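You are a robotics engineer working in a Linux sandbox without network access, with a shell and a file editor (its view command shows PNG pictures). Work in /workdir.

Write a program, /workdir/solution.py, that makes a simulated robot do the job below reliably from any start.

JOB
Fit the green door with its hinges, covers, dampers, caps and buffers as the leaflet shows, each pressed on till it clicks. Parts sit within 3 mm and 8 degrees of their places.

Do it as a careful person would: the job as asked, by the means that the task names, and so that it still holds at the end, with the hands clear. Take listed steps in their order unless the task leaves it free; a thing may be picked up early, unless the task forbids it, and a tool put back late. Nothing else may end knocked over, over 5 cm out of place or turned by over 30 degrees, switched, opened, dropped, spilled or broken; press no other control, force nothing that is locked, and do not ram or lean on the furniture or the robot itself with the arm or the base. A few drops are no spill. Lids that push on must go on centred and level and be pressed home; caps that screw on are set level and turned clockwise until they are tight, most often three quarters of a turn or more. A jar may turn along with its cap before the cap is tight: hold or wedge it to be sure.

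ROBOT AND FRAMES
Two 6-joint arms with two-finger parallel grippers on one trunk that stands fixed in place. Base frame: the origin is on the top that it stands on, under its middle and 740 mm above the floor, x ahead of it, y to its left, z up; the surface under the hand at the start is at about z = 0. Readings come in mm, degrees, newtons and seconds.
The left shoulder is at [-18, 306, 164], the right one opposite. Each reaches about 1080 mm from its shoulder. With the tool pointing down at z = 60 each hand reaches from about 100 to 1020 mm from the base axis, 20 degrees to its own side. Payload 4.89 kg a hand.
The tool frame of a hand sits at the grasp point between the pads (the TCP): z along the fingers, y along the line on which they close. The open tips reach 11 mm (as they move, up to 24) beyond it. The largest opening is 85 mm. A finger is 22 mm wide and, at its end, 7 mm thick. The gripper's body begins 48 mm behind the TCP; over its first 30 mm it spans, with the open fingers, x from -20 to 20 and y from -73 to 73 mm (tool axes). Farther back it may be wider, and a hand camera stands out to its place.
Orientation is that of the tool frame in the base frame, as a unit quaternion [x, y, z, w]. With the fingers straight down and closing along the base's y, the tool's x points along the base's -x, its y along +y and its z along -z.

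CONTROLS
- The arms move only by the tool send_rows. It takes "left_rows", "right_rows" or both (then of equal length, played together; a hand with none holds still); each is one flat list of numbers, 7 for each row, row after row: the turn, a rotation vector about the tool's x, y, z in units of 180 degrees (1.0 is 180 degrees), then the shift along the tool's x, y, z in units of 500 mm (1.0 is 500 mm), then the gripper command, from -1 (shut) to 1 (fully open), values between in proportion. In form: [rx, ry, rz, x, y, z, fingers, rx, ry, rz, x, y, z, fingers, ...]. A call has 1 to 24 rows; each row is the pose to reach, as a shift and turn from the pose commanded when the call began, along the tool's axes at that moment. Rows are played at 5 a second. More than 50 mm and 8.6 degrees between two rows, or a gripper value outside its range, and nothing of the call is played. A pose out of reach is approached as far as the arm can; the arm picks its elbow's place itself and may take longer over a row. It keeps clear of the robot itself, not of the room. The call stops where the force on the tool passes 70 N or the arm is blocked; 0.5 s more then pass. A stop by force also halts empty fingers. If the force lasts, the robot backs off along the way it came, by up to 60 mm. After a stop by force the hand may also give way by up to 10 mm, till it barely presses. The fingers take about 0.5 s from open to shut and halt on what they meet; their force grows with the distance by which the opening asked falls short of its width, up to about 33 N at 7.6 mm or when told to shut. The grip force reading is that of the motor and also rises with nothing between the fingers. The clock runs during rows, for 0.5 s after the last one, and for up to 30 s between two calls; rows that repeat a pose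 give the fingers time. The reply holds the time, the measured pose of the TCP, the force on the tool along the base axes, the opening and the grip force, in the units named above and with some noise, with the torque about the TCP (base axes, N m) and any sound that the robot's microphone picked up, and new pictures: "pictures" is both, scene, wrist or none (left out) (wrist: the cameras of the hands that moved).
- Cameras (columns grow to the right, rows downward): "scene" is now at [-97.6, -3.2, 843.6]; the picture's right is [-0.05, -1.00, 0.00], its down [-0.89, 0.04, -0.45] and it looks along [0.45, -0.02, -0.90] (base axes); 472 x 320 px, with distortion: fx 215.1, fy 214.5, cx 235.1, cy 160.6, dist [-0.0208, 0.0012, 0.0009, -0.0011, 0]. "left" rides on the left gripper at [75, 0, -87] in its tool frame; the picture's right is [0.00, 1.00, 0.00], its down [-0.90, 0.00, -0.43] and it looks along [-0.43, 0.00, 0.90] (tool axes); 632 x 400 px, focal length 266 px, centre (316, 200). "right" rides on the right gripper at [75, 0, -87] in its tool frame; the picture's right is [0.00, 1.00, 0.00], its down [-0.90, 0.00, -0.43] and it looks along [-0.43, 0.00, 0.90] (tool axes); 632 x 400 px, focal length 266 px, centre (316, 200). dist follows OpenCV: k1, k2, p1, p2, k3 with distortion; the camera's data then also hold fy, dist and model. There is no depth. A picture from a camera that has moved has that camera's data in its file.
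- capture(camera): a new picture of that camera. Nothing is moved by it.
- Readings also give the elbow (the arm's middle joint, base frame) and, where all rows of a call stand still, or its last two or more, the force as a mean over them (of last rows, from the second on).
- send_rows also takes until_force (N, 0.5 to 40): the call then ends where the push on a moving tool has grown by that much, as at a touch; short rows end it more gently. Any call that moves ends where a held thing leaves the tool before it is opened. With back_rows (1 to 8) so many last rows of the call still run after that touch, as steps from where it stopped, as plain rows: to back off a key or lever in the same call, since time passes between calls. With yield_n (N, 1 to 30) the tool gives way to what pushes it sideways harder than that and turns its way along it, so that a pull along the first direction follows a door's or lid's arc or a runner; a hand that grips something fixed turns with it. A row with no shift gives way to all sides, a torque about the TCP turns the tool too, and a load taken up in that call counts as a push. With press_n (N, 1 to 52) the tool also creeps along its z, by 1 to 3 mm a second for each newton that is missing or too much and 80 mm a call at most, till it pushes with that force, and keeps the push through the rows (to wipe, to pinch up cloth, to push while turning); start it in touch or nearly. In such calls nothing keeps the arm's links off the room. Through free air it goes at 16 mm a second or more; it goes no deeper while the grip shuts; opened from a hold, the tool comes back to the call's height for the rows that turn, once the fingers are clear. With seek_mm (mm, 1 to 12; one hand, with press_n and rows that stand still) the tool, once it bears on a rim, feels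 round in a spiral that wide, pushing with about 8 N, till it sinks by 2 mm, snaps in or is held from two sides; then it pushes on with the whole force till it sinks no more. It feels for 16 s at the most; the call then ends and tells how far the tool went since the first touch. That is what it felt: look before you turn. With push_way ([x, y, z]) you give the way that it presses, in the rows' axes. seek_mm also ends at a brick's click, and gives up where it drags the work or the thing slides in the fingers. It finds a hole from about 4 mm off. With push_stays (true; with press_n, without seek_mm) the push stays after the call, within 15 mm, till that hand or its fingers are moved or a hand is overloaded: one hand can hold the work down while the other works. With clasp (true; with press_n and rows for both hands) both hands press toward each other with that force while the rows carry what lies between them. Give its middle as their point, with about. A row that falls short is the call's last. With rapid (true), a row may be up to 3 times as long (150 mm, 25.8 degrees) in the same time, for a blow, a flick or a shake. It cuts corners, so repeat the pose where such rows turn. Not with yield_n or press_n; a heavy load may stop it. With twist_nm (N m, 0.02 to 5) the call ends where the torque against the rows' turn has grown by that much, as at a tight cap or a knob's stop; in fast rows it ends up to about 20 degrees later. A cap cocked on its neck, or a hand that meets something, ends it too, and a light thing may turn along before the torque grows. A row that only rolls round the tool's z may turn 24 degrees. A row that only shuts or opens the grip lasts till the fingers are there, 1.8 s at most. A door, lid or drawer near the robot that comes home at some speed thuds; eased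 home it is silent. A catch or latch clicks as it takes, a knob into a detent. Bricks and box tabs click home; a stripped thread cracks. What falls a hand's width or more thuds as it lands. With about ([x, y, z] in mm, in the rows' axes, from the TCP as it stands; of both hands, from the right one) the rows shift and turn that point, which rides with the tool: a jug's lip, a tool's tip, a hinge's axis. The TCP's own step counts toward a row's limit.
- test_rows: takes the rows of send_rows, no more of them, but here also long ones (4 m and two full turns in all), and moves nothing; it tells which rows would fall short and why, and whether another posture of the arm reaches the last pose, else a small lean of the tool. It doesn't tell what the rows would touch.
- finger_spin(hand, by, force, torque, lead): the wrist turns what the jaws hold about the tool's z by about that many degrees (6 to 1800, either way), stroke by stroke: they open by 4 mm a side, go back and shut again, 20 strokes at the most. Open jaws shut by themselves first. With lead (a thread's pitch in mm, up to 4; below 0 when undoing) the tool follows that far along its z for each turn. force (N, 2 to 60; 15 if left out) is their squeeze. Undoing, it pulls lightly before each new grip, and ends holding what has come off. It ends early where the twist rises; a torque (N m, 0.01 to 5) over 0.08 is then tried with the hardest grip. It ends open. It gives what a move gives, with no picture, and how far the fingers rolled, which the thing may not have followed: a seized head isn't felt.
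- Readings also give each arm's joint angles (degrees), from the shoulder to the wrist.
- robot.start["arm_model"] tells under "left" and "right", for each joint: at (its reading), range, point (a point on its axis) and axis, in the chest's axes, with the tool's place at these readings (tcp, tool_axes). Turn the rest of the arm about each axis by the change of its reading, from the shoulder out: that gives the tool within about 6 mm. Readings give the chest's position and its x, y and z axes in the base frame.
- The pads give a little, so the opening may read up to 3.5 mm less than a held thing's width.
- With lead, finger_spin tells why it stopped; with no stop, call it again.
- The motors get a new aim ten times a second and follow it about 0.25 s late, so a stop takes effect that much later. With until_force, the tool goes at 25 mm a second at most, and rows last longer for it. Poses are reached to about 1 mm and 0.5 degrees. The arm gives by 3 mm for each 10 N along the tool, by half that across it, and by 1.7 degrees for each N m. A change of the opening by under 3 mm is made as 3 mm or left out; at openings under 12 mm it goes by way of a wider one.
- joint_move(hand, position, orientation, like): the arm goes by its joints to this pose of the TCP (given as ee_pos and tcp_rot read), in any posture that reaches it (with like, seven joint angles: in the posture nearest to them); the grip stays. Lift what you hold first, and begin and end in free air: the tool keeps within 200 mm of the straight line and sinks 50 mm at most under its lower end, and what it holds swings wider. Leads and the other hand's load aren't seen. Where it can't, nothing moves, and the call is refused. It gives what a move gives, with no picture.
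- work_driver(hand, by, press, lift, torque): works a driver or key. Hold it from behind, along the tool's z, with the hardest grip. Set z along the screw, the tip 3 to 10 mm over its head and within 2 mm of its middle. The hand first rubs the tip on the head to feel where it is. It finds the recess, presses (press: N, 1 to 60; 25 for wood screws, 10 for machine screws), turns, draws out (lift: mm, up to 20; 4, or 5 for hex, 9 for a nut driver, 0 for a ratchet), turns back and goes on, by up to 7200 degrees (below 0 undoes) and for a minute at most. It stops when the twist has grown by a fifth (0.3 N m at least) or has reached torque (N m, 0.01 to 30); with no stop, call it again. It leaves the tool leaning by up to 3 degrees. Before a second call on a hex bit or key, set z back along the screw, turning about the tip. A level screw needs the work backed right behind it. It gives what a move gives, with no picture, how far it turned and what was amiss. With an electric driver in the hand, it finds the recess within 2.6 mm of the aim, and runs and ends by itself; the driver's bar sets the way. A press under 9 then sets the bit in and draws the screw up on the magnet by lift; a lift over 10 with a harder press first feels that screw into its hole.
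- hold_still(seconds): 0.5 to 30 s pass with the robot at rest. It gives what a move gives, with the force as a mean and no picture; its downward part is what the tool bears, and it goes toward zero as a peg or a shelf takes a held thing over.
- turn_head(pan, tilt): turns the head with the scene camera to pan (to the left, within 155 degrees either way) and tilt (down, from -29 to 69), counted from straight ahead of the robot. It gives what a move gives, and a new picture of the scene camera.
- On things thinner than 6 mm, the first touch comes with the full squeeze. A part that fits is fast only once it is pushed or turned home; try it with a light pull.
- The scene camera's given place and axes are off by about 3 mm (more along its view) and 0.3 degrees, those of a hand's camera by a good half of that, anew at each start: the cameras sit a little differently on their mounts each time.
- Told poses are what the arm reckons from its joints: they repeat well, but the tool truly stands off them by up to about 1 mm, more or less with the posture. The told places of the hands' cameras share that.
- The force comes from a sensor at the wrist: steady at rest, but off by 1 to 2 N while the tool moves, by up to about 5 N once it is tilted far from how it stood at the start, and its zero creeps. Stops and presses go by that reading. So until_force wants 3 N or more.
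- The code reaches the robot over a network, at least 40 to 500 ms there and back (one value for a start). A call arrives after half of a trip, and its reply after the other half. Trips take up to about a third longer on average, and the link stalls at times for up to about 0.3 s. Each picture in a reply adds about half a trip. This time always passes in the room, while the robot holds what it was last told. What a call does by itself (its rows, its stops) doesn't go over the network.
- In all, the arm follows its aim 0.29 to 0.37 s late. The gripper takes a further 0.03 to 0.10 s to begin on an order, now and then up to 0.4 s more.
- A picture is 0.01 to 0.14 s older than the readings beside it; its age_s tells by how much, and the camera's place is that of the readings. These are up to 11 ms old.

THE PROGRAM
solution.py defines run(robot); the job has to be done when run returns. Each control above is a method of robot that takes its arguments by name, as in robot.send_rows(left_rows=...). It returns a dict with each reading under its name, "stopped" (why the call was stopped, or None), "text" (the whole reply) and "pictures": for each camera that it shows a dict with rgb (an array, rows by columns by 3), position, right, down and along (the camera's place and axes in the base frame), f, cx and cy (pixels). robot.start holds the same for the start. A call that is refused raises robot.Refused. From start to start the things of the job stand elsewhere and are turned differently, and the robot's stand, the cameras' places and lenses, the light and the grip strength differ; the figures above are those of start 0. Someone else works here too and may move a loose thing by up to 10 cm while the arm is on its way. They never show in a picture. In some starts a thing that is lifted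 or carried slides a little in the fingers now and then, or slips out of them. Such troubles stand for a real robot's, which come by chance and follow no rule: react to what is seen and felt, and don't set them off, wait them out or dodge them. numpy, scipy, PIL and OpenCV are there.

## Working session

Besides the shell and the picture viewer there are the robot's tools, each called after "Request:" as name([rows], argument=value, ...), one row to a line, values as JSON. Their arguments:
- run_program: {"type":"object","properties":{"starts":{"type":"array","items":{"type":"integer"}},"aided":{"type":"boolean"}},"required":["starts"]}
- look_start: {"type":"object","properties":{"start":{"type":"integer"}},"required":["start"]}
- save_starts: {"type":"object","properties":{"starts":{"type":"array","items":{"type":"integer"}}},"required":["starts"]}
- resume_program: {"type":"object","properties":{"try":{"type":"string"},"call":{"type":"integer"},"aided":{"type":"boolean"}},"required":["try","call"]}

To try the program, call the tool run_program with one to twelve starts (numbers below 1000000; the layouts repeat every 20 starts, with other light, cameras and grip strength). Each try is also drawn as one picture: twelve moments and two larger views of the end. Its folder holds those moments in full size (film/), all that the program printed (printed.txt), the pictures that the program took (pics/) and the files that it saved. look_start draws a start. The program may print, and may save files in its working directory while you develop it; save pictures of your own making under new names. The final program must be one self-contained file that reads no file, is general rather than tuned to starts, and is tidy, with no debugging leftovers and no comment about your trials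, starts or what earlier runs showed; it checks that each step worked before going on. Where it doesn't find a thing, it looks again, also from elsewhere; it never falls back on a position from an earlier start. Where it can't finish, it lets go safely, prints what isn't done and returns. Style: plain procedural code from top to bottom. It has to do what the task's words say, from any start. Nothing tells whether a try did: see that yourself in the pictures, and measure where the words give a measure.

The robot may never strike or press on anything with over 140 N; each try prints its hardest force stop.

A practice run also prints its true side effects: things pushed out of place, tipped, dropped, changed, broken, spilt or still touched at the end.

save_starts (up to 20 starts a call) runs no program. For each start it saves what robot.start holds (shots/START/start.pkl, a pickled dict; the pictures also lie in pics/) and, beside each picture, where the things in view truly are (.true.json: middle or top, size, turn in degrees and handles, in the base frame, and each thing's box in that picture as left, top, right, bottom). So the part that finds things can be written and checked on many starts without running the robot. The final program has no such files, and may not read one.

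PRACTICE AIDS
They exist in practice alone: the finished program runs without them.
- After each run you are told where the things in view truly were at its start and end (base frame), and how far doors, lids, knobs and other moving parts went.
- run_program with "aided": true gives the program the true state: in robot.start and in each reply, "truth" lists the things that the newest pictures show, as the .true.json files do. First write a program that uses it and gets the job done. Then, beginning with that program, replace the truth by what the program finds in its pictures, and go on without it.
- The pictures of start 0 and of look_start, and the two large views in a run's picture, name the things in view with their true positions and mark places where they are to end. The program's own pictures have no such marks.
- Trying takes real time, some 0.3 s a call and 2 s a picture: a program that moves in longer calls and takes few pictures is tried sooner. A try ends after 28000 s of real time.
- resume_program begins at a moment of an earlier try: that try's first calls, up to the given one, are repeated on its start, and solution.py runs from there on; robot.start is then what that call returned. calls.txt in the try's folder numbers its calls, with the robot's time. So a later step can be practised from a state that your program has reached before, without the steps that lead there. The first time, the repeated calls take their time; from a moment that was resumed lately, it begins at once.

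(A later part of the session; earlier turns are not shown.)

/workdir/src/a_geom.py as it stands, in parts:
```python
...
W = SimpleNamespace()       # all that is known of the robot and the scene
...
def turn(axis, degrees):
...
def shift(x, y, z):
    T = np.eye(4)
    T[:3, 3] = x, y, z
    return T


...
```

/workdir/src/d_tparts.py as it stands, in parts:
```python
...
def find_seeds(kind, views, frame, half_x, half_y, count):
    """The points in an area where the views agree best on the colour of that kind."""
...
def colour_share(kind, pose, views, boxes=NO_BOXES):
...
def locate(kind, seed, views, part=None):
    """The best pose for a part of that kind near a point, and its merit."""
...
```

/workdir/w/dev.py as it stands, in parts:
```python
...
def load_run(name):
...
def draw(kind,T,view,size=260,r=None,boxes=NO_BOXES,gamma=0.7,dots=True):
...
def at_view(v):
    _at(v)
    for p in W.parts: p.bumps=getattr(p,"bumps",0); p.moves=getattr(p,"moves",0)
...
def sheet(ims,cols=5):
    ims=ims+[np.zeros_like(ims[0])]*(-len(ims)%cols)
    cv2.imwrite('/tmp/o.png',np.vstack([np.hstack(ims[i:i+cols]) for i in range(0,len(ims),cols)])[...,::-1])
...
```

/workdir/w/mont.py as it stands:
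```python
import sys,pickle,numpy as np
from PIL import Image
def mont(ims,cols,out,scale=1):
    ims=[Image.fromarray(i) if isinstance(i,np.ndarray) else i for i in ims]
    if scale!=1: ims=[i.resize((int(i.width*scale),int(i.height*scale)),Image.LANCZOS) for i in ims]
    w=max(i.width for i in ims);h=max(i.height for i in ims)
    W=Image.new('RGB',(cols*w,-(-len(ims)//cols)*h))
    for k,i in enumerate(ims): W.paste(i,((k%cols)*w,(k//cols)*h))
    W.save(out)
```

```bash
cd /workdir; grep -l FAULT runs/023_*/log.txt; ls runs/023_start39; echo; sed -n '/== cover/,/== damper/p' runs/023_start39/log.txt | grep -v "check_hand\|track_door\|come_down\|hold_door\|press \|NONE" | cut -c1-190 | head -90
```

```text
calls.txt
dev.pkl
film
film.png
log.txt
pics
printed.txt
solution.py

 == cover c130 t240 setbacks 0
  [247 c134 v37] inspect cover l [236.5 360.9 13.][145.3  0.  0.] moved 0.5 m0.73
  [247 c134 v37] plan_carry cover to seat c18 r w69/85 t0 at [ 3.  0. 15.] room 0 e11 -> r w69/81 t0 at [ 3.  0. 15.] room 0 e0 [262. -30.] cpu 1
  [258 c139 v39] inspect cover r [237.1 360.8 13.][145.2  0.  0.] moved 0.7 m0.74
  [270 c147 v40] close_on o68.9 f[-0. -0.  0.]
  [303 c170 v44] confirm cover DONE clicked True
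 == cover c170 t303 setbacks 0
  [311 c174 v46] inspect cover l [516.2 266.6  9.7][-1.3 18.3 -5.] moved 12.6 m0.47
Setback: the fingers can't get at a cover.
 == cover c174 t311 setbacks 2
Setback: a cover is not where it was thought to be.
 == cover c178 t342 setbacks 3
  [357 c186 v52] search_part [516.4 124.6  4.][-0.3 8.3 -0.9]
  [371 c191 v54] inspect cover l [516.4 148.6  4.][0.1  0. 180.] moved 34.5 m0.49
Setback: the fingers can't get at a cover.
 == cover c191 t371 setbacks 5
Setback: a cover is not where it was thought to be.
 == cover c195 t390 setbacks 6
  [402 c203 v60] search_part [516.6 193.5  4.5][0.3 10.4 1.]
  [408 c207 v62] inspect cover l [516.3 193.6  4.][0.4 0. -0.] moved 3.4 m0.39
Setback: the fingers can't get at a cover.
 == cover c207 t408 setbacks 8
  [427 c211 v64] inspect cover l [516.1 182.6  4.][0.1 0. -0.] moved 11.0 m0.39
Setback: the fingers can't get at a cover.
 == cover c211 t427 setbacks 10
  [445 c215 v66] inspect cover l [516. 170.5  4.][0.1 0. -0.] moved 12.1 m0.38
Setback: the fingers can't get at a cover.
 == cover c215 t445 setbacks 12
Setback: a cover is not where it was thought to be.
 == cover c219 t463 setbacks 13
  [475 c227 v72] search_part [517.3 92.9 10.5][-0.  8.1 -13.8]
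Setback: a cover is not where it was thought to be.
 == cover c232 t490 setbacks 14
  [503 c241 v78] search_part [517. 134.4  3.4][-0.7 -0.2 -1.3]
  [516 c246 v80] inspect cover l [516.7 156.1  1.7][-0. -18.3 -1.2] moved 22.3 m0.46
Setback: the fingers can't get at a cover.
 == cover c246 t516 setbacks 16
  [545 c250 v82] inspect cover l [516.8 154.2  1.7][-0. -19.6 -1.4] moved 2.0 m0.48
Setback: the fingers can't get at a cover.
 == cover c250 t545 setbacks 18
Setback: a cover is not where it was thought to be.
 == cover c254 t574 setbacks 19
  [590 c263 v88] search_part [516.9 132.9  2.][-0.2 -5. -1.]
  [599 c267 v90] inspect cover l [516.3 132.2  4.][-0.4 0. -0.] moved 3.8 m0.41
Setback: the fingers can't get at a cover.
 == cover c267 t599 setbacks 21
Setback: a cover is not where it was thought to be.
 == cover c272 t620 setbacks 22
  [631 c280 v96] search_part [516.3 97.3  3.5][-0.5 0.5 -1.6]
Setback: a cover is not where it was thought to be.
 == cover c285 t645 setbacks 23
  [658 c294 v102] search_part [517.1 167.7  3.2][-0.3 -0.3 -1.1]
Setback: a cover is not where it was thought to be.
 == cover c299 t670 setbacks 24
  [698 c323 v116] search_part [323.9 -183.  12.9][62. -4.9 -0.1]
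  [705 c327 v118] inspect cover r [323.8 -182.7  13.][62. 0. -0.] moved 1.3 m0.73
  [705 c327 v118] plan_carry cover to seat c16 r w23/43 t0 at [ 0. 21. 22.] room 0 e2 -> r w23/35 t0 at [ 0. 21. 22.] room 0 e3 [275. 199.] cpu 0
  [714 c332 v119] close_on o23.3 f[-1. -0.  0.]
  [752 c357 v123] confirm cover DONE clicked True
 == damper c357 t752 setbacks 0
```

```bash
cd /workdir && sed -n '1,183p' src/d_tparts.py; grep take_stock runs/023_start39/log.txt | cut -c1-400
```

```text
# ---------------------------------------------------------------- finding the parts

KINDS = ("hinge", "cover", "damper", "cap", "buffer")
TILTS = [turn(X, 0), turn(X, 20), turn(X, -20), turn(Y, 20), turn(Y, -20)]

# For each kind: the point that stands out in a picture, how far the true one may be from it,
# the headings to try, and the ways in which it may lie, the usual ones first.
SEARCH = {
    "hinge": ((45, 0, 20), (33, 9, 9), range(0, 360, 9),
              [turn(Y, a) @ turn(X, b) for a in (0, 16, 30) for b in (-36, -18, 0, 18, 36)],
              [turn(Y, a) @ turn(X, b) for a in (0, 18) for b in (-100, -65, 65, 100, 160, 180, 200)]),
    "cover": ((0, 0, 3), (6, 24, 6), range(0, 180, 10), TILTS, [turn(X, 180), turn(Y, 90), turn(Y, 45)]),
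    "damper": ((0, 0, 3), (6, 6, 9), range(0, 360, 15),
               TILTS + [turn(X, 90), turn(X, -90), turn(Y, 90)], [turn(X, 180)]),
    "cap": ((0, 0, 3), (9, 9, 9), range(0, 360, 15), TILTS, [turn(X, 180), turn(X, 90), turn(Y, 90)]),
    "buffer": ((0, 0, 3), (6, 6, 6), range(0, 360, 20), [turn(Y, 93), turn(Y, 60)], [turn(X, 180), turn(X, 0)]),
}


def neutral(image):
    red, yellow = tints(image)
    return above(0.13, np.abs(red - 0.02), 0.06) * above(0.3, np.abs(yellow), 0.1)


def colour_map(kind, image, scale):
    """How much each pixel looks like a part of that kind, in a picture of `scale` pixels to the mm."""
    def around(operation, channel, size):
        size = 2 * round(size * scale / 2) + 1
        return cv2.morphologyEx(channel, operation, np.ones((size, size), np.uint8))

    red, yellow = tints(image)
    if kind == "damper":
        return above(-red, 0.15, 0.1) * above(-yellow, 0.12, 0.1)
    if kind == "buffer":
        return above(red, 0.4, 0.12)
    if kind == "cover":
        ratio = (image[..., 0] + 5) / (around(cv2.MORPH_CLOSE, image[..., 0], 40) + 5)
        return neutral(image) * above(0.7, ratio, 0.25)
    if kind == "cap":
        size = 2 * round(28 * scale) + 1
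        lines = (np.ones((1, size)), np.ones((size, 1)), np.eye(size * 3 // 4 | 1), np.eye(size * 3 // 4 | 1)[::-1])
        ground = np.max([cv2.morphologyEx(image[..., 2], cv2.MORPH_OPEN, k.astype(np.uint8)) for k in lines], 0)
        ratio = (image[..., 2] + 5) / (ground + 5)
        return neutral(image) * above(ratio, 1.25, 0.3)
    filled = around(cv2.MORPH_CLOSE, image, 11)
    return neutral(filled) * neutral(image) * above(0.7, (image[..., 1] + 5) / (filled[..., 1] + 5), 0.3)


def find_seeds(kind, views, frame, half_x, half_y, count):
    """The points in an area where the views agree best on the colour of that kind."""
    maps = []
    for view in views:
        scale = view.focal[0] / max(camera_pose(view)[Z, 3], 120)
        blur = {"hinge": 6, "cover": 6, "buffer": 2.5}.get(kind, 4.5) * scale
        maps.append(cv2.GaussianBlur(colour_map(kind, view.image, scale).astype(np.float32), (0, 0), blur))
    grids = np.array([ground_grid(shift(0, 0, z) @ frame, half_x, half_y, 3) for z in range(6, 62, 9)])
    votes, seen_from = [], [None] * len(views)
    for grid in grids[np.argsort(np.abs(grids[:, 0, 0, Z] - 25))]:
        total, weights = 0, 0.1
        for k, (view, image) in enumerate(zip(views, maps)):
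            if seen_from[k] is None:
                rays = unit(camera_pose(view)[:3, 3] - grid)
                seen_from[k] = from_above(view, grid, image)[1] * rays[..., Z] ** 4
            if seen_from[k].any():
                total, weights = total + seen_from[k] * sample(image, project(view, grid)[0]), weights + seen_from[k]
        votes.append(total / weights * np.ones(grid.shape[:2]))
    points = grids[np.argsort(np.abs(grids[:, 0, 0, Z] - 25))].reshape(-1, 3)
    votes = np.ravel(votes)
    points, votes = points[votes > 0.04], votes[votes > 0.04]
    votes[point_gaps(points, np.concatenate([W.board @ SURROUNDINGS[1:], HEAD_POST[:2]])).min(1) < 12] = 0
    votes[norm(np.abs(points[:, :2]) - SHOULDER[:2], axis=1) < 95] = 0
    if kind == "cover":
        votes[point_gaps(points * (1, 1, 0) + 12 * UP, W.board @ MODELS["board"].boxes[1:3]).min(1) < 12] = 0
    seeds = []
    while len(seeds) < count and votes.max(initial=0) > 0:
        seeds.append(points[votes.argmax()])
        votes[norm(points[:, :2] - seeds[-1][:2], axis=1) < 26] = 0
    return seeds


def best_views(views, point, count):
    """The nearest views that see a point, from sides that differ."""
    def cost(view):
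        ray = camera_pose(view)[:3, 3] - point
        return norm(ray) * (1.6 - 0.6 * unit(ray)[Z]) + sum(
            max(0, 20 - angle(ray, camera_pose(other)[:3, 3] - point)) * 6 for other in chosen)

    left, chosen = [view for view in views if in_sight(view, point[None], border=12)[0]], []
    while left and len(chosen) < count:
        chosen.append(left.pop(int(np.argmin([cost(view) for view in left]))))
    return chosen


def cut_out(view, point, radius, scale):
    """The part of a view round a point, at `scale` pixels to the mm."""
    pixel, local = project(view, point)
    zoom, size = scale * local[Z] / view.focal[0], round(2 * radius * scale * 1.3)
    image = cv2.GaussianBlur(view.image, (0, 0), 0.4 / zoom) if zoom < 0.8 else view.image
    warp = np.c_[np.eye(2) * zoom, size / 2 - zoom * pixel]
    return SimpleNamespace(**{**vars(view), "focal": view.focal * zoom, "centre": warp @ (*view.centre, 1),
                              "image": cv2.warpAffine(image, warp, (size, size), borderMode=cv2.BORDER_REPLICATE)})


def edge_maps(image):
    """For eight ways across an edge, how clear such an edge is at or next to each pixel."""
    dx, dy = (cv2.Sobel(image, cv2.CV_32F, *order, scale=1 / 8) for order in ((1, 0), (0, 1)))
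    level, maps = image.mean(2) + 20, []
    for a in np.arange(8) * np.pi / 8:
        across, along = (norm(c * dx + s * dy, axis=2) for c, s in ((np.cos(a), np.sin(a)), (-np.sin(a), np.cos(a))))
        clear = np.clip((across - 0.8 * along) / level / 0.14, 0, 1).astype(np.float32)
        maps.append(cv2.GaussianBlur(cv2.dilate(clear, np.ones((3, 3))), (0, 0), 0.8))
    return np.array(maps)


def body_map(kind, patch):
    return cv2.dilate(colour_map(kind, patch.image, 0.8).astype(np.float32), np.ones((3, 3)))


def body_points(kind):
    """Points of a part that show its colour; of a hinge, its dark marks."""
    if kind == "hinge":
        return np.array([dot[:3] for dot in HINGE_DOTS] + [(29, 0, 22), (39, 0, 22)], float)
    return put(MODELS[kind].boxes[0], CUBE * 0.6)


def colour_share(kind, pose, views, boxes=NO_BOXES):
    shares = []
    for view in views:
        patch = cut_out(view, put(pose, MODELS[kind].middle), MODELS[kind].radius + 35, 0.8)
        points = put(pose, body_points(kind))
        points = points[in_sight(view, points, boxes)]
        if len(points):
            shares += list(sample(body_map(kind, patch), project(patch, points)[0]))
    return float(np.mean(shares)) if shares else 0.0


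def rough_poses(kind, seed, views, attitudes, count):
    """The poses round a seed point that match the edges and the colours best."""
    model, (anchor, spread, headings, *_) = MODELS[kind], SEARCH[kind]
    moves = np.array(list(itertools.product(*(np.arange(-s, s + 1.0, 3) for s in spread))))
    poses = [shift(*seed) @ turn(Z, a) @ attitude @ shift(*-np.array(anchor))
             for attitude in attitudes for a in headings]
    scores = np.zeros((len(poses), len(moves)))
    for view in views:
        patch = cut_out(view, seed, 1.4 * model.radius + 35, 0.8)
        maps = np.concatenate([edge_maps(patch.image), body_map(kind, patch)[None]])
        size, origin = maps.shape[1], project(patch, seed)[0]
        for k, pose in enumerate(poses):
            edges = edges_seen(model, pose, view, quick=True)
            if len(edges[0]) < 5:
                continue
            pixels, _, across, _ = edge_lines(model, pose, patch, edges)
            body = project(patch, put(pose, body_points(kind)))[0]
            layers = np.r_[np.round(np.arctan2(across[:, 1], across[:, 0]) * 8 / np.pi) % 8, np.full(len(body), 8)]
            weights = np.where(edges[2], 1, 0.5) + 1.5 * (model.style[edges[0]] == SPOT)
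            weights = np.r_[weights / weights.sum(), np.full(len(body), 0.4 / len(body))]
            index = (layers * size ** 2 + np.concatenate([pixels, body]).round() @ (1, size)).astype(int)
            steps = ((project(patch, seed + moves @ pose[:3, :3].T)[0] - origin).round() @ (1, size)).astype(int)
            scores[k] += maps.take(steps[:, None] + index, mode="clip") @ weights
    found = []
    for k in np.argsort(-scores.max(1)):
        pose = poses[k] @ shift(*moves[scores[k].argmax()])
        if all(differs(kind, pose, other) > 9 for other in found):
            found.append(pose)
        if len(found) == count:
            break
    return found


def twins(kind):
    """The turns that leave a part looking and fitting the same."""
    return [turn(Z, a) for a in range(0, 360, {"cover": 180, "cap": 180, "buffer": 15}.get(kind, 360))]


def differs(kind, A, B):
    """The farthest that a corner of a part's shape lies apart at two poses."""
    points = MODELS[kind].points
    return min(norm(put(A @ twin, points) - put(B, points), axis=1).max() for twin in twins(kind))


def ground_boxes():
    return np.concatenate([W.board @ SURROUNDINGS[:1], W.board @ BOARD_BOXES, W.door @ MODELS["door"].boxes])

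  [60 c41 v19] take_stock hin[501. 433.  14.] hin[ 516. -200.   17.] cov[237. 361.  13.] cov[513. 266.  10.] dam[256. 467.  19.] dam[ 253. -256.   19.] cap[316. 392.  15.] cap[ 332. -274.   15.] buf[207. 302.  16.] buf[ 340. -234.   16.] gains [1.01 1.   0.97] [1.03 1.   0.94]
```

```bash
cd /workdir && cat > /tmp/q5.py <<'E'
exec(open('/workdir/w/dev.py').read())
views,log=load_run('023_start39')
st=pickle.loads(log[0][2]); vars(W).update(st)
print([ (v.number,v.camera) for v in views[:22]], len(views))
sv=views[:12]
for v in sv: v.image*=W.gains[v.camera]
for p in W.parts:
    if p.kind in('cover','cap','buffer'): p.pose=None
seeds=find_seeds('cover',sv,W.board@shift(0,-40,0),540,290,10)
for s in seeds:
    pose,val=locate('cover',s,sv); print(s.round(),None if pose is None else pose[:3,3].round(),round(val,2))
at_view(views[46]); p=[p for p in W.parts if p.kind=='cover' and p.seat is None][0]
T=shift(516.2,266.6,9.7)@turn(Z,-1.3)@turn(Y,18.3)@turn(X,-5)
T2=shift(516.4,148.6,4)@turn(X,180)
sheet([draw('cover',T,views[45],310,r=90),draw('cover',T,views[46],310,r=90),draw('cover',T2,views[53],310,r=90),draw('cover',T2,views[54],310,r=90)],4)
for t,vs in ((T,views[45:47]),(T2,views[53:55])): print(colour_share('cover',t,vs))
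E
python3 /tmp/q5.py
```

```text
[(0, 'left'), (1, 'left'), (2, 'left'), (3, 'left'), (4, 'left'), (5, 'left'), (6, 'right'), (7, 'right'), (8, 'right'), (9, 'right'), (10, 'right'), (11, 'right'), (12, 'right'), (13, 'right'), (14, 'right'), (15, 'right'), (16, 'left'), (17, 'left'), (18, 'left'), (19, 'left'), (20, 'left'), (21, 'left')] 181
[506.  98.  24.] [508.  91.  10.] 0.39
[240. 366.  15.] [237. 361.  13.] 0.8
[508. 155.  24.] [501. 171.  13.] 0.39
[507. 125.  24.] [510. 149.  10.] 0.37
[510. 254.  24.] [513. 266.  10.] 0.51
[506.  71.  24.] [508.  86.  11.] 0.4
[511. 281.  24.] [513. 262.   9.] 0.51
[224. 342.  15.] [237. 361.  13.] 0.8
[508. 182.  24.] [510. 172.  10.] 0.43
[509. 212.  24.] [512. 236.  11.] 0.48
0.9056960940361023
0.962780773639679
```

View /tmp/o.png

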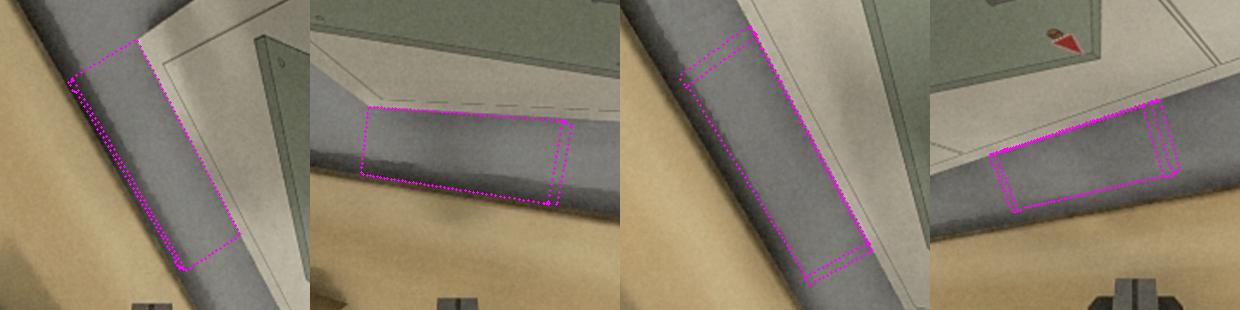

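```bash
cd /workdir && sed -n '/^def fit/,$p' src/d_see.py | tail -5; sed -n '/^def locate/,$p' src/d_tparts.py; echo; sed -n '/== cover/,/== damper/p' runs/023_start41/log.txt | grep -v "check_hand\|track_door\|hold_door\|press \|NONE\|ASIDE\|Setback: the fing" | cut -c1-150 | awk '!(/plan_carry/ && $0==last){print} {last=$0}' | tail -n +8 | head -56
```

```text
        pose = pose @ centre @ nudge(step[:6]) @ inv(centre)
        for first, hand in zip(range(6, size, 6), HANDS):
            W.mount[hand] = W.mount[hand] @ nudge(step[first:first + 6])
    match = clear * np.exp(-0.5 * ((offset - slope @ step) / 0.7) ** 2)
    return pose, float((rank * match).sum() / (rank.sum() + 10))
def locate(kind, seed, views, part=None):
    """The best pose for a part of that kind near a point, and its merit."""
    views, best = best_views(views, seed, 4), (None, 0.0)
    for attitudes, favour in zip(SEARCH[kind][3:], (1, 0.92)):
        for pose in rough_poses(kind, seed, views[:3], attitudes, 5) if views else ():
            pose, score = fit(MODELS[kind], pose, views, (4, 4, 3, 3, 2, 2, 1.5, 1.5), blinds(part))
            value = merit(kind, pose, score, views, part) * favour
            if value > best[1]:
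                best = pose, value
    return best

  [263 c151 v40] come_down l short 29.2
 == cover c152 t264 setbacks 1
  [274 c157 v42] inspect cover r [160.4 -273.9  10.4][147.3 12.7 -8.3] moved 1.7 m0.77
  [274 c157 v42] plan_carry cover to seat c79 l w69/85 t29 at [-2.  0. 16.] room 3 e59 -> l w69/81 t15 at [-2.  0. 16.] room 0 e4 [238. 188.] cpu 3
  [274 c157 v42] plan_carry cover to seat c63 l w69/85 t15 at [-3.  0. 15.] room 3 e55 -> l w69/81 t0 at [-3.  0. 15.] room 0 e2 [238. 188.] cpu 3
  [274 c157 v42] plan_carry cover to seat c60 l w69/85 t15 at [-3.  0. 15.] room 3 e51 -> l w69/81 t0 at [-3.  0. 15.] room 0 e2 [238. 188.] cpu 3
  [297 c162 v44] inspect cover l [160.7 -273.8  10.4][148.  9.2 -7.9] moved 1.0 m0.64
Setback: the right arm can't get out of the way.
 == cover c163 t300 setbacks 2
  [312 c169 v46] inspect cover r [160.6 -274.  10.5][147.2 12.4 -8.6] moved 1.1 m0.77
  [312 c169 v46] plan_carry cover to seat c103 l w23/27 t15 at [  0. -36.  22.] room 28 e75 -> l w23/35 t0 at [  0. -36.  22.] room 0 e0 [238. 188.] c
  [312 c169 v46] plan_carry cover to seat c65 l w69/85 t15 at [-0.  0. 16.] room 1 e52 -> l w69/81 t0 at [-0.  0. 16.] room 0 e2 [238. 188.] cpu 3
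  [312 c169 v46] plan_carry cover to seat c63 l w69/85 t15 at [-0.  0. 16.] room 1 e50 -> l w69/81 t0 at [-0.  0. 16.] room 0 e2 [238. 188.] cpu 3
  [336 c174 v48] inspect cover l [160.7 -273.9  10.4][148.  9.2 -7.9] moved 1.1 m0.63
  <c178> SHORT left at [ 76.  38.  85. 124. 103.  44.] gap 1 goal [ 76.  39.  87. 129. 104.  44.] other [135.  -5. 110. 105.  90. -93.]
  [346 c178 v49] come_down l short 29.7
 == cover c179 t347 setbacks 3
  [357 c184 v51] inspect cover r [160.5 -274.  10.4][147.8  9.2 -7.9] moved 2.0 m0.66
  [357 c184 v51] plan_carry cover to seat c72 l w69/85 t10 at [ 2.  0. 16.] room 0 e52 -> l w69/81 t15 at [ 2.  0. 16.] room 0 e4 [238. 188.] cpu 1
  [357 c184 v51] plan_carry cover to seat c69 l w69/85 t10 at [ 2.  0. 16.] room 0 e49 -> l w69/81 t15 at [ 2.  0. 16.] room 0 e4 [238. 188.] cpu 1
  [357 c184 v51] plan_carry cover to seat c66 l w69/85 t10 at [ 2.  0. 16.] room 0 e46 -> l w69/81 t15 at [ 2.  0. 16.] room 0 e4 [238. 188.] cpu 1
  [372 c189 v53] inspect cover l [161.3 -273.9  11.7][147.9 12.2 -7.5] moved 2.4 m0.75
  <c192> SHORT left at [ 73.  40.  77. 110.  94.  42.] gap -4 goal [ 73.  41.  79. 113.  94.  42.] other [100. -40. 135.  95.  90. -93.]
  [380 c192 v54] come_down l short 27.6
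 == cover c193 t381 setbacks 0
  [390 c198 v56] inspect cover l [262.4 431.2 11.7][136.  3.6  3.7] moved 3.9 m0.67
  [390 c198 v56] plan_carry cover to seat c41 r w69/85 t12 at [-1.  0. 16.] room 0 e18 -> r w69/81 t15 at [-1.  0. 16.] room 0 e7 [376.   4.] cpu 0
  [408 c204 v58] inspect cover r [262.2 431.2 11.7][135.9  3.5  3.5] moved 0.3 m0.71
  [421 c211 v59] come_down r short 0.4
  [422 c212 v59] close_on o69.2 f[-0.  0.  3.]
  [440 c222 v60] come_down l short 3.5
  [453 c232 v62] come_down r short 3.6
  [465 c241 v63] confirm cover DONE clicked True
 == cover c241 t465 setbacks 4
  [470 c245 v65] inspect cover r [160.6 -274.1  10.5][147.9  9.7 -8.] moved 2.2 m0.65
  [470 c245 v65] plan_carry cover to seat c75 l w69/85 t9 at [ 5.  0. 16.] room 0 e54 -> l w69/81 t15 at [ 5.  0. 16.] room 1 e5 [239. 188.] cpu 1
  [470 c245 v65] plan_carry cover to seat c61 l w69/85 t13 at [-3.  0. 15.] room 0 e52 -> l w69/81 t0 at [-3.  0. 15.] room 0 e2 [239. 188.] cpu 1
  [470 c245 v65] plan_carry cover to seat c56 l w69/85 t13 at [-0.  0. 15.] room 2 e51 -> l w69/81 t0 at [-0.  0. 15.] room 0 e2 [239. 188.] cpu 1
  [487 c250 v67] inspect cover l [161.5 -274.  11.4][148.4  5.1 -7.4] moved 2.3 m0.69
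  <c253> SHORT left at [ 71.  42.  73. 104.  91.  41.] gap -3 goal [ 72.  42.  77. 110.  92.  42.] other [135. -25. 120.  95.  90.  11.]
  [492 c253 v68] come_down l short 29.7
 == cover c254 t494 setbacks 5
  [504 c259 v70] inspect cover r [160.6 -274.  10.3][147.5  8.7 -7.9] moved 1.6 m0.65
  [504 c259 v70] plan_carry cover to seat c75 l w69/85 t10 at [-4.  0. 16.] room 0 e53 -> l w69/81 t15 at [-4.  0. 16.] room 4 e10 [239. 188.] cpu 0
  [504 c259 v70] plan_carry cover to seat c61 l w69/85 t12 at [-3.  0. 15.] room 0 e52 -> l w69/81 t0 at [-3.  0. 15.] room 0 e2 [239. 188.] cpu 1
  [504 c259 v70] plan_carry cover to seat c58 l w69/85 t12 at [-3.  0. 15.] room 0 e49 -> l w69/81 t0 at [-3.  0. 15.] room 0 e2 [239. 188.] cpu 0
  [519 c264 v72] inspect cover l [161.2 -273.9  11.3][147.5 11.7 -7.8] moved 1.9 m0.81
  <c268> SHORT left at [  72.   41.   76.  109.   94. -138.] gap -4 goal [  72.   42.   77.  112.   94. -138.] other [100. -25. 120.  95.  90. -83.]
  [532 c268 v73] come_down l short 26.2
 == cover c269 t533 setbacks 6
  [543 c274 v75] inspect cover r [160.5 -273.8  10.3][147.5  8.7 -7.9] moved 2.1 m0.66
  [543 c274 v75] plan_carry cover to seat c90 l w69/85 t25 at [-2.  0. 16.] room 1 e70 -> l w69/81 t15 at [-2.  0. 16.] room 0 e4 [239. 188.] cpu 0
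  [543 c274 v75] plan_carry cover to seat c60 l w69/85 t12 at [-0.  0. 15.] room 2 e54 -> l w69/81 t0 at [-0.  0. 15.] room 0 e2 [239. 188.] cpu 0
  [543 c274 v75] plan_carry cover to seat c59 l w69/85 t12 at [-3.  0. 15.] room 0 e50 -> l w69/81 t0 at [-3.  0. 15.] room 0 e2 [239. 188.] cpu 0
  [558 c279 v77] inspect cover l [160.9 -274.3  11.3][146.5 12.4 -9.5] moved 2.7 m0.64
  <c283> SHORT left at [ 77.  38.  85. 125. 105.  44.] gap 5 goal [ 76.  39.  87. 129. 104.  44.] other [135.  -5. 110. 105.  90. -84.]
```

```bash
cd /workdir && sed -n '/== hinge/,/== cover/p' runs/023_start42/log.txt | grep "inspect\|ASIDE\|come_down\|close_on\|shove" | cut -c1-140 | tail -n +5 | head -44
```

```text
  [152 c81 v26] come_down r short 3.5
  [171 c94 v29] inspect hinge l [236.2 164.3 33.9][-175.5  0.1  -0.3] moved 3.6 m0.78
  [176 c98 v31] inspect hinge l [210.7 445.  19.2][-116.  15.9  29.3] moved 0.9 m0.66
  [176 c98 v31] plan_carry hinge ASIDE c190 l w20/32 t40 at [43. 18. 23.] room 4 e23 -> l w20/32 t39 at [43. 18. 23.] room 0 e63 [319. 110.]
  [176 c98 v31] plan_carry hinge ASIDE c158 l w20/32 t33 at [34. 11. 25.] room 3 e19 -> l w20/27 t62 at [34. 11. 25.] room 2 e34 [343. 110.]
  [176 c98 v31] plan_carry hinge ASIDE c155 l w20/32 t33 at [34. 11. 25.] room 3 e16 -> l w20/27 t62 at [34. 11. 25.] room 2 e34 [364.  48.]
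  [195 c101 v32] come_down l short 25.0
  [200 c106 v34] inspect hinge l [210.7 444.7 19.5][-115.9  16.2  29.4] moved 0.4 m0.72
  [200 c106 v34] plan_carry hinge ASIDE c202 l w20/32 t40 at [43. 18. 23.] room 4 e24 -> l w20/32 t40 at [43. 18. 23.] room 0 e67 [319. 111.
  [200 c106 v34] plan_carry hinge ASIDE c161 l w20/32 t33 at [34. 11. 25.] room 3 e25 -> l w20/27 t62 at [34. 11. 25.] room 2 e32 [350. 131.
  [200 c106 v34] plan_carry hinge ASIDE c157 l w20/32 t33 at [34. 11. 25.] room 3 e19 -> l w20/27 t62 at [34. 11. 25.] room 2 e33 [364.  69.
  [216 c109 v35] come_down l short 26.6
  [222 c114 v37] inspect hinge l [210.8 444.5 19.9][-115.9  16.1  29.3] moved 0.6 m0.70
  [222 c114 v37] plan_carry hinge ASIDE c203 l w20/27 t40 at [43. 17. 23.] room 8 e29 -> l w20/32 t40 at [43. 17. 23.] room 0 e63 [324. 119.
  [222 c114 v37] plan_carry hinge ASIDE c169 l w20/32 t33 at [32. 12. 25.] room 3 e31 -> l w20/32 t62 at [32. 12. 25.] room 0 e30 [348. 131.
  [222 c114 v37] plan_carry hinge ASIDE c166 l w20/32 t33 at [32. 12. 25.] room 3 e28 -> l w20/32 t62 at [32. 12. 25.] room 0 e30 [346. 130.
  [240 c117 v38] come_down l short 22.1
  [245 c122 v40] inspect hinge l [210.7 444.7 20.][-115.9  16.2  29.5] moved 0.4 m0.72
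  [245 c122 v40] plan_carry hinge ASIDE c208 l w20/27 t39 at [43. 17. 22.] room 9 e31 -> l w20/27 t40 at [43. 17. 22.] room 2 e66 [380.  88.
  [245 c122 v40] plan_carry hinge ASIDE c166 l w20/40 t33 at [32. 12. 25.] room 3 e27 -> l w20/32 t62 at [32. 12. 25.] room 0 e31 [361.  68.
  [245 c122 v40] plan_carry hinge ASIDE c162 l w20/32 t33 at [34. 11. 25.] room 3 e23 -> l w20/27 t62 at [34. 11. 25.] room 2 e34 [351. 131.
  [263 c125 v41] come_down l short 23.3
  [269 c130 v43] inspect hinge l [210.7 444.7 19.9][-115.9  16.2  29.3] moved 0.2 m0.73
  [269 c130 v43] plan_carry hinge ASIDE c198 l w20/32 t40 at [43. 17. 23.] room 7 e31 -> l w20/32 t40 at [43. 17. 23.] room 0 e63 [320. 111.
  [269 c130 v43] plan_carry hinge ASIDE c160 l w20/40 t33 at [31. 13. 26.] room 0 e18 -> l w20/32 t62 at [31. 13. 26.] room 0 e30 [344. 130.
  [269 c130 v43] plan_carry hinge ASIDE c165 l w20/32 t33 at [34. 11. 25.] room 3 e27 -> l w20/27 t62 at [34. 11. 25.] room 2 e34 [346. 130.
  [285 c133 v44] come_down l short 22.2
  [290 c138 v46] inspect hinge l [210.8 444.6 19.7][-115.9  16.1  29.5] moved 0.5 m0.71
  [290 c138 v46] plan_carry hinge ASIDE c198 l w20/27 t39 at [46. 18. 23.] room 8 e27 -> l w20/32 t39 at [46. 18. 23.] room 0 e64 [317.  98.
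  [290 c138 v46] plan_carry hinge ASIDE c195 l w20/27 t35 at [45. 16. 22.] room 9 e26 -> l w20/32 t35 at [45. 16. 22.] room 1 e63 [320. 113.
  [290 c138 v46] plan_carry hinge ASIDE c166 l w20/32 t33 at [34. 11. 25.] room 3 e28 -> l w20/27 t62 at [34. 11. 25.] room 2 e33 [345. 130.
  [308 c141 v47] come_down l short 25.0
  [315 c146 v49] inspect hinge l [210.7 444.6 20.2][-115.8  16.2  29.2] moved 0.5 m0.71
  [315 c146 v49] plan_carry hinge ASIDE NONE cpu 7
  [315 c146 v49] plan_carry hinge ASIDE c191 l w20/32 t35 at [42. 15. 22.] room 8 e23 -> l w20/32 t35 at [42. 15. 22.] room 1 e62 [332. 126.
  [315 c146 v49] plan_carry hinge ASIDE c165 l w20/40 t33 at [32. 12. 25.] room 3 e26 -> l w20/32 t62 at [32. 12. 25.] room 0 e31 [349. 131.
  [335 c149 v50] come_down l short 22.6
  [341 c154 v52] inspect hinge l [210.8 444.7 19.8][-115.9  16.1  29.4] moved 0.2 m0.71
  [341 c154 v52] plan_carry hinge ASIDE NONE cpu 7
  [341 c154 v52] plan_carry hinge ASIDE c165 l w20/40 t33 at [31. 13. 26.] room 0 e22 -> l w20/32 t62 at [31. 13. 26.] room 0 e31 [365.  69.
  [341 c154 v52] plan_carry hinge ASIDE c183 l w20/32 t33 at [34. 11. 25.] room 3 e45 -> l w20/27 t62 at [34. 11. 25.] room 2 e33 [344. 130.
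  [360 c157 v53] come_down l short 20.8
  [366 c162 v55] inspect hinge l [210.7 444.7 19.8][-115.9  16.1  29.4] moved 0.4 m0.72
  [366 c162 v55] plan_carry hinge ASIDE NONE cpu 7
```

```bash
cd /workdir && grep "SHORT" runs/023_start42/log.txt | cut -c1-150 | head -5; sed -n '/== hinge/,/== cover/p' runs/023_start42/log.txt | grep "ASIDE\|to seat c\|come_down\|close_on\|shove" | cut -c1-150 | tail -12;  echo; sed -n '/== cover/,/== damper/p' runs/023_start41/log.txt | grep "ASIDE" | cut -c1-150 | head -5;  sed -n '/== cover/,/== damper/p' runs/023_start41/log.txt | grep "plan_carry\|close_on\|==" | cut -c1-150 | tail -9; echo; sed -n '/== hinge/,/== cover/p' runs/023_start37/log.txt | grep "Setback\|SHORT\|plan_carry.* c[0-9]\|==\|DONE" | cut -c1-170 | tail -n +4 | head -40
```

```text
  <c101> SHORT left at [ -50.  -25.  152.   95.   96. -155.] gap 3 goal [ -51.  -25.  155.   97.   96. -155.] other [ 35.  -5. 109. 104.  90.  57.]
  <c109> SHORT left at [ -50.  -25.  152.   94.   96. -154.] gap 5 goal [ -51.  -25.  155.   97.   96. -155.] other [ 35.  -5. 109. 104.  90.  57.]
  <c117> SHORT left at [ -50.  -24.  152.   95.   96. -154.] gap 3 goal [ -51.  -25.  154.   97.   96. -155.] other [ 35.  -5. 109. 104.  90.  57.]
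  <c125> SHORT left at [ -50.  -25.  152.   95.   96. -154.] gap 5 goal [ -51.  -25.  154.   97.   96. -155.] other [ 35.  -5. 109. 104.  90.  57.]
  <c133> SHORT left at [ -50.  -25.  152.   94.   96. -154.] gap 5 goal [ -51.  -25.  154.   97.   96. -155.] other [ 35.  -5. 109. 104.  90.  57.]
  [390 c170 v58] plan_carry hinge ASIDE NONE cpu 6
  [390 c170 v58] plan_carry hinge ASIDE c196 l w20/27 t35 at [39. 14. 21.] room 9 e30 -> l w20/32 t35 at [39. 14. 21.] room 0 e62 [329. 124.] cpu 4
  [390 c170 v58] plan_carry hinge ASIDE c170 l w20/32 t33 at [32. 12. 25.] room 3 e31 -> l w20/32 t62 at [32. 12. 25.] room 0 e30 [349. 131.] cpu 3
  [414 c177 v59] come_down l short -0.1
  [416 c178 v59] close_on o20.8 f[-3. -0.  0.]
  [428 c185 v60] come_down l short 6.6
  [438 c192 v62] plan_carry hinge to seat c10 r w16/36 t1 at [26.  0. 33.] room 0 e4 -> r w16/28 t15 at [26.  0. 33.] room 0 e5 [255. -65.] cpu 0
  [460 c204 v65] come_down r short 0.5
  [461 c205 v65] close_on o16.0 f[ 1. -0.  0.]
  [483 c216 v66] come_down l short 3.4
  [496 c226 v68] come_down r short 6.9
  [528 c238 v69] come_down r short 2.9

  [225 c140 v37] plan_carry cover ASIDE c60 r w23/43 t25 at [ 0. -9. 23.] room 5 e12 -> r w23/35 t30 at [ 0. -9. 23.] room 12 e32 [228.  37.] cpu 1
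  [225 c140 v37] plan_carry cover ASIDE c61 r w23/43 t25 at [ 0. -9. 23.] room 5 e12 -> r w23/35 t30 at [ 0. -9. 23.] room 12 e32 [256.  33.] cpu 1
  [225 c140 v37] plan_carry cover ASIDE c60 r w23/43 t25 at [ 0. -9. 23.] room 5 e12 -> r w23/35 t30 at [ 0. -9. 23.] room 12 e32 [228.  37.] cpu 1
  [274 c157 v42] plan_carry cover ASIDE c63 r w23/43 t25 at [ 0. -6. 23.] room 8 e17 -> r w23/35 t30 at [ 0. -6. 23.] room 11 e29 [244.  49.] cpu 1
  [274 c157 v42] plan_carry cover ASIDE c62 r w23/43 t25 at [ 0. -6. 23.] room 8 e17 -> r w23/35 t30 at [ 0. -6. 23.] room 11 e30 [228.  37.] cpu 1
  [697 c335 v95] plan_carry cover to seat NONE cpu 1
  [697 c335 v95] plan_carry cover ASIDE c67 l w23/43 t12 at [ 0.  3. 24.] room 0 e44 -> l w23/35 t0 at [ 0.  3. 24.] room 0 e7 [244.  49.] cpu 1
  [697 c335 v95] plan_carry cover to seat c78 l w23/43 t12 at [ 0. 21. 24.] room 1 e56 -> l w23/35 t0 at [ 0. 21. 24.] room 0 e1 [239. 188.] cpu 1
  [697 c335 v95] plan_carry cover ASIDE c72 l w23/43 t11 at [ 0. -3. 24.] room 0 e46 -> l w23/35 t15 at [ 0. -3. 24.] room 0 e10 [228.  37.] cpu 1
  [733 c350 v98] close_on o23.1 f[-1.  1.  1.]
 == cover c360 t754 setbacks 11
  [758 c364 v101] plan_carry cover to seat c10 l w69/85 t0 at [-0.  0. 15.] room 0 e4 -> l w69/81 t0 at [-0.  0. 15.] room 0 e2 [239. 188.] cpu 0
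  [779 c374 v102] close_on o69.2 f[-0.  1. -0.]
 == damper c399 t814 setbacks 0

 == hinge c95 t192 setbacks 0
  [198 c99 v29] plan_carry hinge to seat c58 r w16/36 t31 at [31.  0. 32.] room 0 e48 -> r w16/28 t2 at [31.  0. 32.] room 0 e10 [181.   1.] cpu 1
  [198 c99 v29] plan_carry hinge ASIDE c81 r w16/36 t26 at [27.  0. 30.] room 0 e50 -> r w16/28 t15 at [27.  0. 30.] room 0 e31 [ 129. -159.] cpu 1
  [198 c99 v29] plan_carry hinge to seat c57 r w16/36 t31 at [31.  0. 32.] room 0 e48 -> r w16/28 t2 at [31.  0. 32.] room 0 e10 [181.   1.] cpu 1
  [198 c99 v29] plan_carry hinge ASIDE c79 r w16/36 t26 at [27.  0. 30.] room 0 e48 -> r w16/28 t15 at [27.  0. 30.] room 0 e31 [ 141. -161.] cpu 1
  [198 c99 v29] plan_carry hinge to seat c57 r w16/36 t31 at [31.  0. 32.] room 0 e48 -> r w16/28 t2 at [31.  0. 32.] room 0 e10 [181.   1.] cpu 1
Setback: the left arm can't get out of the way.
 == hinge c104 t214 setbacks 1
  [225 c109 v33] plan_carry hinge to seat c62 r w16/36 t26 at [27.  0. 29.] room 0 e50 -> r w16/28 t13 at [27.  0. 29.] room 0 e11 [181.   1.] cpu 1
  [225 c109 v33] plan_carry hinge ASIDE c83 r w16/36 t26 at [28.  0. 27.] room 0 e50 -> r w16/28 t15 at [28.  0. 27.] room 0 e32 [ 123. -160.] cpu 1
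  [225 c109 v33] plan_carry hinge to seat c60 r w16/36 t26 at [27.  0. 32.] room 0 e48 -> r w16/28 t13 at [27.  0. 32.] room 0 e11 [181.   1.] cpu 1
  [225 c109 v33] plan_carry hinge ASIDE c79 r w16/36 t26 at [27.  0. 29.] room 0 e48 -> r w16/28 t15 at [27.  0. 29.] room 0 e31 [ 131. -159.] cpu 1
  [225 c109 v33] plan_carry hinge to seat c59 r w16/36 t26 at [27.  0. 29.] room 0 e48 -> r w16/28 t13 at [27.  0. 29.] room 0 e11 [181.   1.] cpu 1
Setback: the left arm can't get out of the way.
 == hinge c114 t242 setbacks 2
  [253 c119 v37] plan_carry hinge to seat c64 r w16/36 t31 at [31.  0. 32.] room 0 e48 -> r w16/28 t2 at [31.  0. 32.] room 0 e10 [181.   1.] cpu 1
  [253 c119 v37] plan_carry hinge ASIDE c88 r w16/36 t26 at [27.  0. 30.] room 0 e50 -> r w16/28 t15 at [27.  0. 30.] room 0 e31 [ 138. -159.] cpu 1
  [253 c119 v37] plan_carry hinge to seat c65 r w16/36 t31 at [28.  0. 29.] room 0 e47 -> r w16/28 t2 at [28.  0. 29.] room 0 e10 [181.   1.] cpu 1
  [253 c119 v37] plan_carry hinge ASIDE c87 r w16/36 t26 at [28.  0. 28.] room 0 e48 -> r w16/28 t15 at [28.  0. 28.] room 0 e31 [ 149. -164.] cpu 1
  [253 c119 v37] plan_carry hinge to seat c65 r w16/36 t31 at [31.  0. 32.] room 0 e48 -> r w16/28 t2 at [31.  0. 32.] room 0 e10 [181.   1.] cpu 1
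Setback: the left arm can't get out of the way.
 == hinge c124 t269 setbacks 3
  [280 c129 v41] plan_carry hinge to seat c68 r w16/36 t26 at [27.  0. 29.] room 0 e50 -> r w16/28 t13 at [27.  0. 29.] room 0 e11 [181.   1.] cpu 1
  [280 c129 v41] plan_carry hinge ASIDE c70 l w16/28 t52 at [54.  0. 32.] room 6 e32 -> l w16/28 t30 at [54.  0. 32.] room 0 e32 [110. 315.] cpu 1
  [280 c129 v41] plan_carry hinge to seat c68 r w16/36 t26 at [26.  0. 33.] room 0 e49 -> r w16/28 t13 at [26.  0. 33.] room 0 e11 [181.   1.] cpu 1
  [280 c129 v41] plan_carry hinge ASIDE c72 l w16/28 t52 at [54.  0. 32.] room 6 e30 -> l w16/28 t30 at [54.  0. 32.] room 0 e35 [101. 304.] cpu 1
  [280 c129 v41] plan_carry hinge to seat c66 l w16/36 t52 at [50.  0. 35.] room 0 e19 -> l w16/28 t32 at [50.  0. 35.] room 0 e35 [181.   1.] cpu 1
  <c150> SHORT left at [ 59.   1. 106.  96.  90. -17.] gap 20 goal [ 68.  24.  98.  93. 105. -25.] other [ 45.  33.  88. 106.  90.  89.]
Setback: the left arm did not get where it was sent: it fell short.
 == hinge c153 t335 setbacks 4
  <c161> SHORT left at [ 22. -33. 153. 102.  98. -23.] gap -5 goal [ 21. -35. 157. 107.  97. -25.] other [ 45.  30.  86. 100.  90.  89.]
Setback: something is in the way where the hinge was to be laid.
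 == hinge c162 t348 setbacks 5
Setback: the hinge is not seen to lie on its seat.
 == hinge c189 t401 setbacks 6
  [413 c195 v53] plan_carry hinge to seat c19 r w16/36 t22 at [26.  0. 34.] room 0 e6 -> r w16/28 t13 at [26.  0. 34.] room 0 e11 [180.   1.] cpu 0
  [495 c243 v59] confirm hinge DONE clicked True
 == cover c243 t495 setbacks 0
```

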